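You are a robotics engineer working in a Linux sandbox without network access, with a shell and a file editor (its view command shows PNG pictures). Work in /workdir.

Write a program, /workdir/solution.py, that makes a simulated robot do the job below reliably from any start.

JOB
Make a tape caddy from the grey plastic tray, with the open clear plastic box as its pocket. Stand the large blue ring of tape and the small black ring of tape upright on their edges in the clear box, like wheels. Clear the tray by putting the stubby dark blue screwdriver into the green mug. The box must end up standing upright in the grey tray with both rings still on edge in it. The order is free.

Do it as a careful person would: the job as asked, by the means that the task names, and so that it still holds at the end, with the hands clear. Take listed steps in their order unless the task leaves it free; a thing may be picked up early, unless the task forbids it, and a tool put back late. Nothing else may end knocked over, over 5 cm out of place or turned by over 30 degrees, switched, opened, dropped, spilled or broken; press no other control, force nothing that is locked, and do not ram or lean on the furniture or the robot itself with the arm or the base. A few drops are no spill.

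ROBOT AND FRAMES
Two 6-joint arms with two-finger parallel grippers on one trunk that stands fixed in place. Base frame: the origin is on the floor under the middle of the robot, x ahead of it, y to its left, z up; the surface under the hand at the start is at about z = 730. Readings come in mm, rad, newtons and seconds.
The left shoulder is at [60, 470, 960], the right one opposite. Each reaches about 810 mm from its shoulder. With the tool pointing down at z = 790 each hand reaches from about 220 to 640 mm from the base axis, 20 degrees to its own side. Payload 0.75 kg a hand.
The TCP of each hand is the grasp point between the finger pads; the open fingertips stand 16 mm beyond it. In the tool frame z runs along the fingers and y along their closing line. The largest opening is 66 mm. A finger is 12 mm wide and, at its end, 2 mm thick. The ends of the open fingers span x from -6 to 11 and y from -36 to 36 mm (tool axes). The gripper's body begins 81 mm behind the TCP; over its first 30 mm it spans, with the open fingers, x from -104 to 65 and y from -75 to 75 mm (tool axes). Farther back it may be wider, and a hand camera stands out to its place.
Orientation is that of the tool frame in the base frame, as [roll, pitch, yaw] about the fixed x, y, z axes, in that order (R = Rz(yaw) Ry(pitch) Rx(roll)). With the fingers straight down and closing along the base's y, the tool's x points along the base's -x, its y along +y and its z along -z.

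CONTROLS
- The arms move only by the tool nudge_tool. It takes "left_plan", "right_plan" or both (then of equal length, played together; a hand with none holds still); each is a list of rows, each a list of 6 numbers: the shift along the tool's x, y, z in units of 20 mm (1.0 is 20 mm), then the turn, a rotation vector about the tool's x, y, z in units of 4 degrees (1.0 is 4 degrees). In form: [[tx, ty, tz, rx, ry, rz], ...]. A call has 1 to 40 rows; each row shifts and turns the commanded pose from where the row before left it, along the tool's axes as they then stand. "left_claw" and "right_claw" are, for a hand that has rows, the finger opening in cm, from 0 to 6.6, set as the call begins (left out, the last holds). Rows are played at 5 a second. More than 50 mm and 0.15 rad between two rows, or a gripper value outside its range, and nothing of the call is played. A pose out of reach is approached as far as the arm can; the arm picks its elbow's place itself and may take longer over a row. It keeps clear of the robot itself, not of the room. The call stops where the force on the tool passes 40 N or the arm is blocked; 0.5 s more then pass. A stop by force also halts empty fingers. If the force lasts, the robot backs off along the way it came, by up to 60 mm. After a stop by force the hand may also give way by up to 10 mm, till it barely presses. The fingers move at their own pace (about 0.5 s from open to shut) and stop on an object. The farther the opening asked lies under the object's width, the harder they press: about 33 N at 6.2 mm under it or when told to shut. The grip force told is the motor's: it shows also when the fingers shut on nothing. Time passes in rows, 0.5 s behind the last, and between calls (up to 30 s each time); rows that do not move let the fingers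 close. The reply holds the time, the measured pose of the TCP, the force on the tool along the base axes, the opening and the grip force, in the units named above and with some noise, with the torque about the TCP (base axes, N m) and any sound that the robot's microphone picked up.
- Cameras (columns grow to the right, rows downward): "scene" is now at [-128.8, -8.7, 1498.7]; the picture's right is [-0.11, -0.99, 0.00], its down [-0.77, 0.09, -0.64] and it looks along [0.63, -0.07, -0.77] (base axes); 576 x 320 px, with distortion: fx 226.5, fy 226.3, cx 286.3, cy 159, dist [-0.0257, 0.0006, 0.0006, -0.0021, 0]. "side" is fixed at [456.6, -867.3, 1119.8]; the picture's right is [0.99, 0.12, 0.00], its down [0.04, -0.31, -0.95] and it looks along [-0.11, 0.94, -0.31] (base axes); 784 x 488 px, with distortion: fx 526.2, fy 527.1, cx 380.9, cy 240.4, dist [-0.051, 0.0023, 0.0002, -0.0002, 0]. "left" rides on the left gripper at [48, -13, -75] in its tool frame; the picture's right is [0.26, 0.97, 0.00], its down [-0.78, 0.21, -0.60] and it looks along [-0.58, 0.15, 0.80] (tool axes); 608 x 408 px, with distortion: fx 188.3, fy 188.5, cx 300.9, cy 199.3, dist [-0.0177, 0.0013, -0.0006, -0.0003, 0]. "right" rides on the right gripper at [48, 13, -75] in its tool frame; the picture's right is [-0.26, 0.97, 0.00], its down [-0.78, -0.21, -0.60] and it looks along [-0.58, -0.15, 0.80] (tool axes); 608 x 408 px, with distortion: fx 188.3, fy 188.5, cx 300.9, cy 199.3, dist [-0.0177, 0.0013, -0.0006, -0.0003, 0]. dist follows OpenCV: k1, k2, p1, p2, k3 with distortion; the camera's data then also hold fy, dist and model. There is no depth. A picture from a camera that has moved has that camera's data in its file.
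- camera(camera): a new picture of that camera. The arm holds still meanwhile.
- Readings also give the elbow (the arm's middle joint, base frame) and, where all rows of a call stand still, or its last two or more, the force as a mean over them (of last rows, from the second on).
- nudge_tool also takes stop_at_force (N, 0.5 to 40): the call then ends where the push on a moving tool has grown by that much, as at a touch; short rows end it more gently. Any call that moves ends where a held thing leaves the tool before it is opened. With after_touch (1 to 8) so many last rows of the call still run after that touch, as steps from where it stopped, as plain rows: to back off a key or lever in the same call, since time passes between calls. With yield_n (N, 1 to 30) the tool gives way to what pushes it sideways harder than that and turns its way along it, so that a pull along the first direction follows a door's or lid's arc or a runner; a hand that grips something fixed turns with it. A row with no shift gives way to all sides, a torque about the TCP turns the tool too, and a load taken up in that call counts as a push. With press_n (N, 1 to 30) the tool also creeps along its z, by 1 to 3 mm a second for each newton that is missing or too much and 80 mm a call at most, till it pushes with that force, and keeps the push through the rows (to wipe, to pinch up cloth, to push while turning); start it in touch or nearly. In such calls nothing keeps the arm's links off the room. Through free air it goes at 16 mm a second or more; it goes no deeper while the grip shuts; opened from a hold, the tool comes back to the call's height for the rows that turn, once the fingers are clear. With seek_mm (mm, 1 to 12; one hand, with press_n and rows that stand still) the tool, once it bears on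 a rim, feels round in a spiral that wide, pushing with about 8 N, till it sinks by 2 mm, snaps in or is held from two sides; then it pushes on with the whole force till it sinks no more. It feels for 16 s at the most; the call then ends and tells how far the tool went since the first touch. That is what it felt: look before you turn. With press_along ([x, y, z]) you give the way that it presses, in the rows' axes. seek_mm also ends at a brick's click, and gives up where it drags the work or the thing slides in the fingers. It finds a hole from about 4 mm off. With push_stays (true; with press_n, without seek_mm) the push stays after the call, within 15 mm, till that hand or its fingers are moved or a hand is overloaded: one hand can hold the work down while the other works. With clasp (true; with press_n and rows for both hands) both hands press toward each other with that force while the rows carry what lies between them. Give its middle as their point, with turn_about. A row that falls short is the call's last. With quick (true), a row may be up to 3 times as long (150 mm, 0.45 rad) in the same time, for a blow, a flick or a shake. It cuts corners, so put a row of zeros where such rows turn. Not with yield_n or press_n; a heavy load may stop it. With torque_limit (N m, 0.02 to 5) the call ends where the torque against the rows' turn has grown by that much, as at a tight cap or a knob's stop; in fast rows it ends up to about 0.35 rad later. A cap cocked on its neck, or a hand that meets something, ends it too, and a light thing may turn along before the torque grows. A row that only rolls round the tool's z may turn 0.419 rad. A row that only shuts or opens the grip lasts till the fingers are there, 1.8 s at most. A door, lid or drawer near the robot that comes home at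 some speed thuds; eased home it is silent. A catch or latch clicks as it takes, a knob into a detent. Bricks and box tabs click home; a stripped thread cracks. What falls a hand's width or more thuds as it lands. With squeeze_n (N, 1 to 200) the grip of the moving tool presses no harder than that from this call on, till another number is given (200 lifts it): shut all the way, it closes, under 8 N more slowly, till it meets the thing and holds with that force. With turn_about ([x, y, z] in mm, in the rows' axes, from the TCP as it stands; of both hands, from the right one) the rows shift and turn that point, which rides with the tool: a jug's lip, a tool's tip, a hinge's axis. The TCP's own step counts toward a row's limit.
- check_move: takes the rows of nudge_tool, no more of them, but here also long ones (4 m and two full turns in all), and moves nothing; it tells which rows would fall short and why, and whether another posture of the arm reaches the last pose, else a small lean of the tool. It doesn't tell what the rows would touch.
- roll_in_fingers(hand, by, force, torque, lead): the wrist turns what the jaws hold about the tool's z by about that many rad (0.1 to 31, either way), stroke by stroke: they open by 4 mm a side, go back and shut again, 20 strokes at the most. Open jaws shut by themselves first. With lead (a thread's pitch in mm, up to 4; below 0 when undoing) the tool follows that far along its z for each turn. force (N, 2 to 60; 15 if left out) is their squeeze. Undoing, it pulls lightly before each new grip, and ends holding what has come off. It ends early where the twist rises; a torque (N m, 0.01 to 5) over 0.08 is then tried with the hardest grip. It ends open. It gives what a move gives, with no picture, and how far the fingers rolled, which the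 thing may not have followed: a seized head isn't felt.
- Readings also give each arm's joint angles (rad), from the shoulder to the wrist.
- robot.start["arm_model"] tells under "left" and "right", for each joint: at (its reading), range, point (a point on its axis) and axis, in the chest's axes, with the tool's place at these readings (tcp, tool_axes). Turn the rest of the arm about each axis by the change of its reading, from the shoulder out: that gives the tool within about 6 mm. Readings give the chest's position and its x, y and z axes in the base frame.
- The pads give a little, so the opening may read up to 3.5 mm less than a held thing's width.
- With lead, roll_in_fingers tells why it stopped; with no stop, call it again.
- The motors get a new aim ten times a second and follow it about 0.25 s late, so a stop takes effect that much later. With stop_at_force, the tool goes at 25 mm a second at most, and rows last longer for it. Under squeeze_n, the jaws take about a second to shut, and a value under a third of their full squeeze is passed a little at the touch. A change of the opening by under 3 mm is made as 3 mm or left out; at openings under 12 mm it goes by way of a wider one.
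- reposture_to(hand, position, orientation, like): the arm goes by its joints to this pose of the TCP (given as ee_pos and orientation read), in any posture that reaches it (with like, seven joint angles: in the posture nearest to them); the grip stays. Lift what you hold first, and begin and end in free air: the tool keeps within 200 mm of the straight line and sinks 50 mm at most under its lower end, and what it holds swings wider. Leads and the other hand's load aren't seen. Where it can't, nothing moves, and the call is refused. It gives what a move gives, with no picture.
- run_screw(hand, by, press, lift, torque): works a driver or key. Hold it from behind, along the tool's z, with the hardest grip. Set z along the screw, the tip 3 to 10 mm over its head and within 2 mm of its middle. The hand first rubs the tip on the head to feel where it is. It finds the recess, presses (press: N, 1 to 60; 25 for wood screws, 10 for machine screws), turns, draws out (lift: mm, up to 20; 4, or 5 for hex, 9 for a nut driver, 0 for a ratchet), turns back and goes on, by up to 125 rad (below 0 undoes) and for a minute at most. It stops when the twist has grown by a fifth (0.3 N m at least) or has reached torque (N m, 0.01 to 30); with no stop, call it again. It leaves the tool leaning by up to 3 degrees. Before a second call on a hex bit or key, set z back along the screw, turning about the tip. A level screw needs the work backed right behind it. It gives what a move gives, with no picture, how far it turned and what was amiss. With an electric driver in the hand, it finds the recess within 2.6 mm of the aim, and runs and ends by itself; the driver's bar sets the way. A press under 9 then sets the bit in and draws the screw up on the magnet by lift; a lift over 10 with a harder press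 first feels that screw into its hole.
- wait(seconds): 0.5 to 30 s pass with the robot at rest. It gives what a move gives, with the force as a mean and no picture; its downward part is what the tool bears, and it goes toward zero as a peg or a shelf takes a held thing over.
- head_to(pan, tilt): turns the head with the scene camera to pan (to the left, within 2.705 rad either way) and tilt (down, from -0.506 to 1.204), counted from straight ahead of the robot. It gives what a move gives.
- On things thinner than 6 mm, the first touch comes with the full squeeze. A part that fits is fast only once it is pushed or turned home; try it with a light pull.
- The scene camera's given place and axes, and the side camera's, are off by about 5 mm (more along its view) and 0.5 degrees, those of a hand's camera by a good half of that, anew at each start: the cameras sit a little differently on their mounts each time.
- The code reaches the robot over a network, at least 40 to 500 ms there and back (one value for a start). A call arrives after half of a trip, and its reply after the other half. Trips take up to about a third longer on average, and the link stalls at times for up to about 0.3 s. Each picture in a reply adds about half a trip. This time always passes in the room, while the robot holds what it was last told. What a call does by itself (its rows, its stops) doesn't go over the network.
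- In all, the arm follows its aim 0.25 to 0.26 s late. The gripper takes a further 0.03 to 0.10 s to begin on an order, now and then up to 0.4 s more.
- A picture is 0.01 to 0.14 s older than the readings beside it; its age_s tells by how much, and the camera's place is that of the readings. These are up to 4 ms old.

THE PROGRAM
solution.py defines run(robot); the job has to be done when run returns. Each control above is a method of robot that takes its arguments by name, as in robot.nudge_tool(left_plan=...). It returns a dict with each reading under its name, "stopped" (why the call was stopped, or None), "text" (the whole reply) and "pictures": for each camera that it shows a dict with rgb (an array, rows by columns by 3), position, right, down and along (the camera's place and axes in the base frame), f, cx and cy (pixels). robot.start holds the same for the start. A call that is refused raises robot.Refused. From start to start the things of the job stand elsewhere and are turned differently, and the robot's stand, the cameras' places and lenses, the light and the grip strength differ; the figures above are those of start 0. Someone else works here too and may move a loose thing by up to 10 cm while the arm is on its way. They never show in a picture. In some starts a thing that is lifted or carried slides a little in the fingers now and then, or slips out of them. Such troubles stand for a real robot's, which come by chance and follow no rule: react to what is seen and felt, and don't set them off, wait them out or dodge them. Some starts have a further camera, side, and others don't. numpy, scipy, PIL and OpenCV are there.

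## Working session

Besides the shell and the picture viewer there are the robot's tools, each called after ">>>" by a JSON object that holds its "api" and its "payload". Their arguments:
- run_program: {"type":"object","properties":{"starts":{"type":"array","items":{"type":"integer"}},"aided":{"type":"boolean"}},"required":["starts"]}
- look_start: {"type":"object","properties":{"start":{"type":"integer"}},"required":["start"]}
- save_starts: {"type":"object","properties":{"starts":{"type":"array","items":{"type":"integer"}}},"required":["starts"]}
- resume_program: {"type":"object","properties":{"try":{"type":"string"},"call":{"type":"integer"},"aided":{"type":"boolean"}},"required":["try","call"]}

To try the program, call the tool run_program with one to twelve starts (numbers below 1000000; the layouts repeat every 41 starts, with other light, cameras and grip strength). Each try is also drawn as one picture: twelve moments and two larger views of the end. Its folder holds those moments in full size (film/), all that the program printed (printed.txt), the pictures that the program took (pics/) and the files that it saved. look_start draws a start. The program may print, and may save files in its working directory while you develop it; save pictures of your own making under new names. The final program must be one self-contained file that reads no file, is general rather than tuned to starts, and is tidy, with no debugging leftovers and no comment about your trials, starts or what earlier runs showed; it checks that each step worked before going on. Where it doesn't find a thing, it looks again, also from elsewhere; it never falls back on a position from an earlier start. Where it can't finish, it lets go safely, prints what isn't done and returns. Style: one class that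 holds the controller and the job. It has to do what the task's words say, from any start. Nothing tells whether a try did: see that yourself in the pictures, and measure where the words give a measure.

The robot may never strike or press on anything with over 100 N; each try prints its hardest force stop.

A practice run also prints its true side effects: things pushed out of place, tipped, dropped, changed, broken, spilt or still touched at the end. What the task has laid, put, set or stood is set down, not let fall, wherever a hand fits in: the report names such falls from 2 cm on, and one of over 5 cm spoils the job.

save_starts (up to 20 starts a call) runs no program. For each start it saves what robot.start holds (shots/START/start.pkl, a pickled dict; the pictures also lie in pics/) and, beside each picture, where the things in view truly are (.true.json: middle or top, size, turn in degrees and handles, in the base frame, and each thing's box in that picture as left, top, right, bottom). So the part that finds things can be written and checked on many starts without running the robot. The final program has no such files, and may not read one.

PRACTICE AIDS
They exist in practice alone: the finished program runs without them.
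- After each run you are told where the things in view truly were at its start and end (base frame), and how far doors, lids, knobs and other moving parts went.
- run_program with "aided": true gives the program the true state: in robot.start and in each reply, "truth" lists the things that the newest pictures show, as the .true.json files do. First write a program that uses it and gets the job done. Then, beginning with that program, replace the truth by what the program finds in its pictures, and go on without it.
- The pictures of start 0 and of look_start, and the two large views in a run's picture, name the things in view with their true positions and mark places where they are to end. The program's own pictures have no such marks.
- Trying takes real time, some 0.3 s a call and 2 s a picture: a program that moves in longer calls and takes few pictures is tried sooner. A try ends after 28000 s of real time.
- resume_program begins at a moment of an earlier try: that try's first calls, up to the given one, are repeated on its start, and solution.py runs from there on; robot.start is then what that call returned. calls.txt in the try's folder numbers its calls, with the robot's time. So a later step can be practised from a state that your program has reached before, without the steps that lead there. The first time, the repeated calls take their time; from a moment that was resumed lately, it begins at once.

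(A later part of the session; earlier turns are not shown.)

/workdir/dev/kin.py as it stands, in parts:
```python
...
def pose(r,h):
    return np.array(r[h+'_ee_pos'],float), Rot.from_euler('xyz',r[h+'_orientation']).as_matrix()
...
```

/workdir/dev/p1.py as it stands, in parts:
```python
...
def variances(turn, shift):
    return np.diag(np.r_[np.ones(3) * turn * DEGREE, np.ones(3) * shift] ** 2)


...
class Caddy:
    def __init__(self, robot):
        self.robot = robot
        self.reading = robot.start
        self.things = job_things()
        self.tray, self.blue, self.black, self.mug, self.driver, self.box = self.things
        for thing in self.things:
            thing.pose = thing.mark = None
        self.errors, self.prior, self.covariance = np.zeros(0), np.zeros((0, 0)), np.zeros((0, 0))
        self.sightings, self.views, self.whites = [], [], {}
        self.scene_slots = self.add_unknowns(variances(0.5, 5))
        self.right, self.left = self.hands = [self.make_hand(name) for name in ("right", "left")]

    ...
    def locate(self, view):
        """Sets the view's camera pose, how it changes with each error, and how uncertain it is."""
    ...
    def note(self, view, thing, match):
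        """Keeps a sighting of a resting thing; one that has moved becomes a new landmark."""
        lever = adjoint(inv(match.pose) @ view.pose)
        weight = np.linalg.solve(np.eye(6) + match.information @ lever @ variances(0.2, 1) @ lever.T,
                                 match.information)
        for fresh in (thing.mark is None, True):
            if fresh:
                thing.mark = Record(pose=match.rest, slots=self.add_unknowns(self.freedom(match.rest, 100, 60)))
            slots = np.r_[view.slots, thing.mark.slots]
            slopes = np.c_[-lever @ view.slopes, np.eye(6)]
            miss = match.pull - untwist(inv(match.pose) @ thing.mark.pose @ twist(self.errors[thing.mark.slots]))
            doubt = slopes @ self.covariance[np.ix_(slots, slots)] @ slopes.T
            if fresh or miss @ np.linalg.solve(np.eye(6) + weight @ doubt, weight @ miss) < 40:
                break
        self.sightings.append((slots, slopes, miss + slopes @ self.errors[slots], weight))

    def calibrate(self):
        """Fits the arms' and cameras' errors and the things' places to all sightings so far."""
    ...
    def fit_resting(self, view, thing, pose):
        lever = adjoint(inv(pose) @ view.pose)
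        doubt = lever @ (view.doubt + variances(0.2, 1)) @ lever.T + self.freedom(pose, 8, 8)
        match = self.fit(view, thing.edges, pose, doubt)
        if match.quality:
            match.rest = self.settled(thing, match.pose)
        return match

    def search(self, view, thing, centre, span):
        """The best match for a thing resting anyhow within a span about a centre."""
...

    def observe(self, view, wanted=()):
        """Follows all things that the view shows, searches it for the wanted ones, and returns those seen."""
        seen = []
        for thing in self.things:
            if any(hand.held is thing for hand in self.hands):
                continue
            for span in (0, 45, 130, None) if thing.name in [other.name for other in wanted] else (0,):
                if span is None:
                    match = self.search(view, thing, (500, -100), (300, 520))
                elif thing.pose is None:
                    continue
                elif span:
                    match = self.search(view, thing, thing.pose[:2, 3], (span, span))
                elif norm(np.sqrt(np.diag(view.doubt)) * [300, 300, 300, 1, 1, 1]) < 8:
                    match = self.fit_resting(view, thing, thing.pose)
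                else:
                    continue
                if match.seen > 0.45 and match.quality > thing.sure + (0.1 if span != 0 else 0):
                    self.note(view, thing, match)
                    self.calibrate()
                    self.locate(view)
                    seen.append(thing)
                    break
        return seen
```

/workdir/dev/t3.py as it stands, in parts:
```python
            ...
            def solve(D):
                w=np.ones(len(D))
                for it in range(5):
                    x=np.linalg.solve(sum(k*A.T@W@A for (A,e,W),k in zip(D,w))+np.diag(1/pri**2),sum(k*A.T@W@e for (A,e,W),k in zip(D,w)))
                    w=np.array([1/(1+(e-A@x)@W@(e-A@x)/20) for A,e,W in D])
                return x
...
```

```bash
cd /workdir/dev; python3 - <<'E'
s=open('p1.py').read()
a=s.index('    def observe(')
s=s[:a]+'''    def observe(self, view, wanted=()):
        """Follows all things that the view shows, searches it for the wanted ones, and returns those seen."""
        seen = []
        for thing in self.things:
            if thing.carried:
                continue
            for span in (0, 45, 130, None) if thing.name in [other.name for other in wanted] else (0,):
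                if span is None:
                    match = self.search(view, thing, (500, -100), (300, 520))
                elif thing.pose is None:
                    continue
                elif span:
                    match = self.search(view, thing, thing.pose[:2, 3], (span, span))
                else:
                    match = self.fit_resting(view, thing, thing.pose)
                if match.seen > 0.45 and match.quality > thing.sure + 0.1:
                    self.note(view, thing, match)
                    self.calibrate()
                    self.locate(view)
                    seen.append(thing)
                    break
        return seen
'''
s=s.replace("thing.pose = thing.mark = None","thing.pose, thing.mark, thing.carried = None, None, False")
s=s.replace('''        weight = np.linalg.solve(np.eye(6) + match.information @ lever @ variances(0.2, 1) @ lever.T,
                                 match.information)
''','''        wobble = lever @ variances(0.15, 0.8) @ lever.T + variances(0.3, 0.4)
        information = match.information * 0.3 * match.quality ** 4
        weight = np.linalg.solve(np.eye(6) + information @ wobble, information)
''')
open('p1.py','w').write(s)
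E
python3 u5.py 1 | cut -c1-190; for s in 0 3 8; do python3 u5.py $s | grep -v '^ *[0-9]* [rls] ' ; done
```

```text
  3 s 13.3s  9.4  tra* 1.00/1.0 blu* 0.86/1.0 bla* 0.72/1.0 mug* 0.84/1.0 scr* 0.90/1.0 box* 0.71/1.0
      err tra[9.5 4.9 0.5] blu[5.3 4.8 0. ] bla[9.8 2.3 0. ] mug[8.  7.7 0. ] scr[ 7.1  5.5 -1.7] box[ 9.4  3.9 -1. ]
  6 r 0.3s  9.5  fingers True blu 1.00/0.7 bla 0.99/0.9 box 0.86/0.9
      err tra[5.5 3.3 0.4] blu[2.9 2.4 0. ] bla[6.4 2.1 0. ] mug[5.1 5.2 0. ] scr[ 3.2  3.8 -1.8] box[4.5 1.4 0.1]
  8 r 1.4s  8.3  tra 0.76/0.6 bla 0.94/1.0 scr 0.65/1.0 box 0.62/0.8
 10 r 0.1s  8.1  blu 1.00/0.8
      err tra[9.2 3.  0.2] blu[6.  2.6 0. ] bla[6.7 1.9 0. ] mug[8.  5.9 0. ] scr[7.4 2.3 3.5] box[ 5.5  1.9 -0.1]
 12 r 0.1s  6.9  tra 0.86/0.5 bla 0.96/1.0 scr 0.85/0.7
 14 r 0.1s  6.9  tra 0.83/0.5 blu 1.00/0.5 bla 1.00/0.9 box 0.79/0.8
 16 r 0.1s  6.3  tra 0.74/0.8 bla 0.98/1.0 scr 0.72/1.0 box 0.60/1.0
      err tra[9.3 2.2 0.5] blu[6.5 2.  0. ] bla[6.8 0.6 0. ] mug[7.9 4.9 0. ] scr[5.4 0.8 2.8] box[ 5.9  0.7 -0.4]
 18 r 0.1s  6.1  tra 0.86/0.7 blu 0.98/1.0 bla 0.99/0.6 mug 0.77/1.0 box 0.66/0.9
 20 r 0.1s  6.5  box 0.80/0.8
 22 r 0.1s  6.2  tra 0.93/0.6 blu 0.97/0.9 mug 0.79/0.5
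 24 r 0.1s  5.8  tra 0.84/0.5 blu 0.97/0.9 mug 0.88/1.0
 26 r 0.1s  5.8  tra 0.78/0.6 bla 0.98/0.5 mug 0.83/1.0 scr 0.74/0.7 box 0.70/0.5
 28 r 0.1s  5.8  tra 0.97/0.8 scr 0.83/1.0 box 0.71/0.8
 30 r 0.1s  5.8  tra 0.98/0.6
 32 r 0.1s  5.6  blu 1.00/0.7 box 0.64/0.8
      err tra[ 7.4 -0.1  0.4] blu[ 4.9 -0.3  0. ] bla[ 5.2 -1.9  0. ] mug[4.4 3.8 0. ] scr[ 4.  -1.1  1.8] box[ 4.2 -1.3 -0.4]
 34 r 0.1s  5.5  tra 0.89/0.7 blu 0.92/0.5 box 0.72/0.9
 36 r 0.1s  5.5  box 0.82/0.7
 38 r 0.1s  5.5  bla 0.94/1.0 scr 0.76/0.7 box 0.74/0.9
 40 r 0.1s  5.3  bla 1.00/1.0 box 0.94/0.8
 42 r 0.1s  5.3  tra 0.88/1.0 bla 0.98/0.8 scr 0.68/1.0 box 0.76/0.6
 44 r 0.1s  5.3  blu 1.00/1.0 bla 0.97/1.0 box 0.70/0.7
 46 r 0.1s  5.1  tra 0.91/1.0 blu 1.00/0.6 scr 0.75/1.0 box 0.67/0.6
 48 r 0.1s  5.1  blu 1.00/0.8 bla 1.00/1.0 box 0.62/0.8
 50 r 0.1s  5.0  tra 0.80/1.0 bla 1.00/0.6 scr 0.76/1.0 box 0.79/0.9
 52 r 0.1s  5.2  tra 0.84/0.5 blu 1.00/0.8 bla 0.88/0.5 scr 0.67/0.6 box 0.85/0.5
 54 r 0.1s  5.0  tra 0.79/0.7 scr 0.66/1.0
 56 r 0.2s  5.1  tra 0.94/0.6 bla 0.98/1.0 scr 0.77/1.0
 58 r 0.1s  5.1  tra 0.91/0.7 box 0.62/0.8
 60 r 0.1s  5.1  box 0.60/0.5
 62 r 0.1s  5.2  tra 0.96/0.5 bla 1.00/1.0 box 0.69/0.9
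 64 r 0.1s  4.9  blu 0.98/0.7 bla 0.98/0.7 mug 0.81/1.0
      err tra[ 6.5 -1.   0.3] blu[ 3.9 -0.8  0. ] bla[ 4.2 -2.3  0. ] mug[3.  3.9 0. ] scr[ 2.9 -1.2  1.1] box[ 3.6 -1.5 -0.4]
 68 l 1.1s  6.3  fingers True blu 1.00/1.0 mug 0.98/0.6 box 0.78/0.9
      err tra[5.7 0.7 0.4] blu[2.8 0.7 0. ] bla[ 3.3 -0.8  0. ] mug[2.  3.4 0. ] scr[2.2 0.5 1.1] box[ 2.8  0.  -0.4]
 70 l 0.1s  5.6  blu 1.00/0.8
 72 l 0.1s  5.1  tra 0.94/0.7 blu 1.00/0.6 mug 0.78/0.7
      err tra[5.3 1.4 0.4] blu[2.2 1.2 0. ] bla[ 3.1 -0.2  0. ] mug[1.2 3.1 0. ] scr[1.9 1.3 1.2] box[ 2.6  0.6 -0.3]
 74 l 0.1s  5.1  scr 0.67/0.7
 76 l 0.1s  4.7  tra 0.99/1.0 blu 1.00/0.6 scr 0.86/1.0 box 0.71/0.5
 78 l 0.1s  4.7  mug 0.83/1.0
      err tra[4.5 1.7 0.5] blu[1.3 1.1 0. ] bla[ 2.7 -0.1  0. ] mug[-0.5  3.3  0. ] scr[1.5 1.8 1.1] box[ 2.   0.6 -0.2]
 80 l 0.1s  4.7  blu 1.00/1.0 bla 0.71/1.0
 82 l 0.1s  4.4  tra 0.99/0.5 blu 1.00/0.8
 84 l 0.1s  4.4  blu 1.00/0.9 mug 0.87/0.8 box 0.86/0.7
 86 l 0.1s  4.3  blu 1.00/0.5 mug 0.86/0.9
 88 l 0.1s  4.3  blu 1.00/1.0 mug 0.77/1.0 scr 0.66/1.0
 90 l 0.1s  4.3  blu 1.00/0.7 mug 0.74/0.5
 92 l 0.1s  4.3  tra 0.83/0.6 blu 1.00/0.7
 94 l 0.1s  4.2  tra 0.99/0.8 mug 0.66/0.9 scr 0.87/1.0
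      err tra[3.4 2.6 0.7] blu[0.4 1.8 0. ] bla[2.1 0.9 0. ] mug[-2.   2.6  0. ] scr[1.1 3.2 0.8] box[ 1.5  1.4 -0.1]
 97 s 0.1s  7.4  tra 1.00/1.0 blu 0.88/1.0 bla 0.73/1.0 mug 0.79/1.0 scr 0.90/1.0 box 0.67/1.0
[ 0.54 -0.32 -0.01 -0.8  -0.76  2.36] [-1.95 -0.04 -0.8 ] [-0.23 -0.11 -0.06] [-1.22  0.29  2.45]
[-0.14 -0.17  0.2   2.16  2.1  -2.4 ] [ 2.04 -2.1   0.51] [-0.29 -0.04  0.07] [ 1.36 -0.86 -5.51]
      err tra[-0.9 -6.  -0.5] blu[-0.5 -4.2  0. ] bla[-18.6   2.5   0. ] mug[ 3.7 -4.4  0. ] scr[-2.1 -5.8 -1.4] box[-2.3 -5.9  0.4]
      err tra[7.  5.3 0.3] blu[4.4 4.6 0. ] bla[2.5 6.6 0. ] mug[7.6 5.9 0. ] scr[ 4.2  4.4 -1. ] box[3.1 2.4 0.6]
      err tra[ 3.6  3.9 -0.2] blu[-0.6  5.8  0. ] bla[-0.4  3.   0. ] mug[3.3 6.1 0. ] scr[-0.5  4.6 -1.1] box[-0.8  2.9  0.6]
      err tra[1.9 5.1 0.4] blu[-1.2  4.6  0. ] bla[-0.4  2.8  0. ] mug[-0.   6.1  0. ] scr[-3.6  5.6 -2.1] box[-1.7  2.6  0.8]
      err tra[0.3 4.4 0.4] blu[-0.8  3.6  0. ] bla[-0.3  2.4  0. ] mug[-0.5  5.4  0. ] scr[-3.7  4.2 -2.3] box[-2.1  1.8  0.8]
      err tra[-1.   5.4  0.5] blu[-3.4  4.6  0. ] bla[-2.1  3.5  0. ] mug[-4.7  9.   0. ] scr[-4.2  5.1 -1.3] box[-56.5  57.6  -0. ]
      err tra[-0.5  3.7  0.3] blu[-2.4  3.6  0. ] bla[-1.8  2.1  0. ] mug[-2.7  8.1  0. ] scr[-3.6  3.4 -1.4] box[-56.1  56.6  -0.1]
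      err tra[-0.4  3.1  0.3] blu[-2.1  3.2  0. ] bla[-1.6  1.6  0. ] mug[-1.4  5.   0. ] scr[-3.   3.  -1.7] box[-55.7  56.   -0.2]
      err tra[-0.5  3.1  0.3] blu[-2.2  3.2  0. ] bla[-1.5  1.7  0. ] mug[-1.7  4.6  0. ] scr[-2.4  3.3 -2. ] box[-55.7  56.1  -0.2]
      err tra[-1.6  2.8  0.3] blu[-3.   2.7  0. ] bla[-2.3  1.3  0. ] mug[-2.3  3.8  0. ] scr[-3.2  3.7 -2.6] box[-56.3  55.8  -0.2]
[-1.15 -0.52  0.25  3.97  0.22  0.06] [-1.48 -2.55  1.1 ] [-0.03  0.11  0.01] [1.11 0.55 2.9 ]
[ 0.17 -0.53  0.4   0.    0.15 -2.63] [-2.36  2.29 -0.27] [-0.04 -0.09 -0.29] [-1.74  0.22  1.14]
      err tra[10.6  5.6  0.4] blu[6.1 3.3 0. ] bla[13.2  1.8  0. ] mug[5.2 5.5 0. ] scr[10.   6.2 -2.1]
      err tra[4.7 3.5 0.2] blu[1.7 1.5 0. ] bla[5.9 0.5 0. ] mug[1.5 2.8 0. ] scr[ 4.3  4.  -2.2]
      err tra[4.5 6.1 0.2] blu[2.2 4.9 0. ] bla[5.5 6.  0. ] mug[0.5 6.7 0. ] scr[ 4.1  7.8 -2.1] box[2.1 4.7 1. ]
      err tra[1.7 7.5 0.4] blu[1.  5.2 0. ] bla[4.4 5.7 0. ] mug[-0.2  7.7  0. ] scr[ 1.6  8.  -2.1] box[1.  4.7 0.9]
      err tra[1.3 6.7 0.5] blu[0.1 5.2 0. ] bla[3.1 5.2 0. ] mug[-0.6  8.3  0. ] scr[0.6 6.4 0.8] box[1.2 4.5 1. ]
      err tra[4.4 8.5 0.3] blu[2.5 6.3 0. ] bla[4.7 6.2 0. ] mug[ 2.2 10.9  0. ] scr[3.4 7.5 1.9] box[3.3 5.6 0.9]
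      err tra[4.1 7.3 0.3] blu[1.8 5.5 0. ] bla[4.2 5.2 0. ] mug[ 1.8 10.   0. ] scr[3.1 6.6 1.6] box[2.9 4.6 0.8]
      err tra[3.9 7.6 0.3] blu[1.8 5.9 0. ] bla[4.2 5.5 0. ] mug[ 1.7 10.3  0. ] scr[3.  6.9 1.6] box[2.8 4.9 0.9]
      err tra[3.6 7.7 0.4] blu[1.4 6.  0. ] bla[4.1 5.5 0. ] mug[ 1.1 10.6  0. ] scr[2.8 7.2 1.4] box[2.7 4.9 0.8]
      err tra[2.8 6.8 0.4] blu[0.6 5.4 0. ] bla[3.7 4.7 0. ] mug[-0.8  8.3  0. ] scr[2.1 6.5 1.2] box[2.1 4.  0.8]
[-0.3  -0.64  0.38  2.52 -1.16 -1.75] [ 0.95 -0.97 -0.4 ] [-0.12 -0.19  0.04] [ 0.01  1.9  -0.31]
[ 0.71 -0.19 -0.09 -0.56  1.24 -0.42] [0.84 3.45 0.09] [0.06 0.1  0.13] [ 2.38 -0.03  3.2 ]
      err tra[ 7.5 -3.3  0.2] blu[ 1.6 -0.9  0. ] bla[-11.6   4.4   0. ] mug[11.1  3.7  0. ] scr[ 6.1 -1.7 -1.6] box[ 3.5 -4.5 -0.5]
      err tra[ 34.1  30.5 -89.8] blu[-0.7  1.9  0. ] bla[-0.1  2.4  0. ] mug[8.9 6.3 0. ] scr[ 3.6  1.5 -1.5] box[ 1.6 -1.7 -0.4]
      err tra[24.9 26.1 90. ] blu[-3.4  0.7  0. ] bla[-3.9 -0.2  0. ] mug[5.  5.4 0. ] scr[-1.9  1.8 -1.6] box[-4.3  0.7 -0.3]
      err tra[21.1 23.5 89.9] blu[-3.8 -1.2  0. ] bla[-5.1 -2.5  0. ] mug[1.8 3.3 0. ] scr[-2.6  0.3 -1.6] box[-4.7 -1.3 -0.2]
      err tra[ 18.5  26.1 -89.8] blu[-5.9 -0.9  0. ] bla[-5.6 -1.1  0. ] mug[-2.6  3.   0. ] scr[-6.2 -0.8 -1. ] box[-5.6 -1.   0.2]
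      err tra[ 17.3  26.1 -89.8] blu[-7.4 -0.5  0. ] bla[-6.3 -0.9  0. ] mug[-5.3  3.1  0. ] scr[-10.2   0.9  -2.6] box[-7.6 -0.7  0.3]
      err tra[-2.6 -6.4 -0.5] blu[-6.5 -3.2  0. ] bla[-6.2 -3.8  0. ] mug[-4.  -2.4  0. ] scr[-9.4 -1.8 -2.9] box[-7.1 -3.4  0.3]
      err tra[-3.2 -6.9 -0.4] blu[-6.7 -3.3  0. ] bla[-6.7 -4.   0. ] mug[-3.9 -2.8  0. ] scr[-9.8 -2.2 -2.9] box[-7.5 -3.5  0.2]
      err tra[-7.2 -4.7  2.1] blu[-7.  -2.3  0. ] bla[-6.6 -2.8  0. ] mug[-3.9 -3.5  0. ] scr[-9.3 -1.  -3.2] box[-7.5 -2.4  0.2]
      err tra[-7.4 -5.   0.9] blu[-6.8 -2.4  0. ] bla[-7.1 -3.4  0. ] mug[-3.5 -3.9  0. ] scr[-9.2 -1.4 -3.6] box[-7.7 -2.7  0.1]
[-0.55 -0.11 -0.06  0.6   2.36 -1.89] [-0.53 -0.95 -0.32] [-0.02  0.2   0.  ] [ 1.55 -0.08  3.98]
[ 0.77 -0.29 -0.16 -3.16  0.94  6.17] [-1.82  2.06 -2.27] [-0.23 -0.05 -0.15] [-0.54  2.29  0.23]
```

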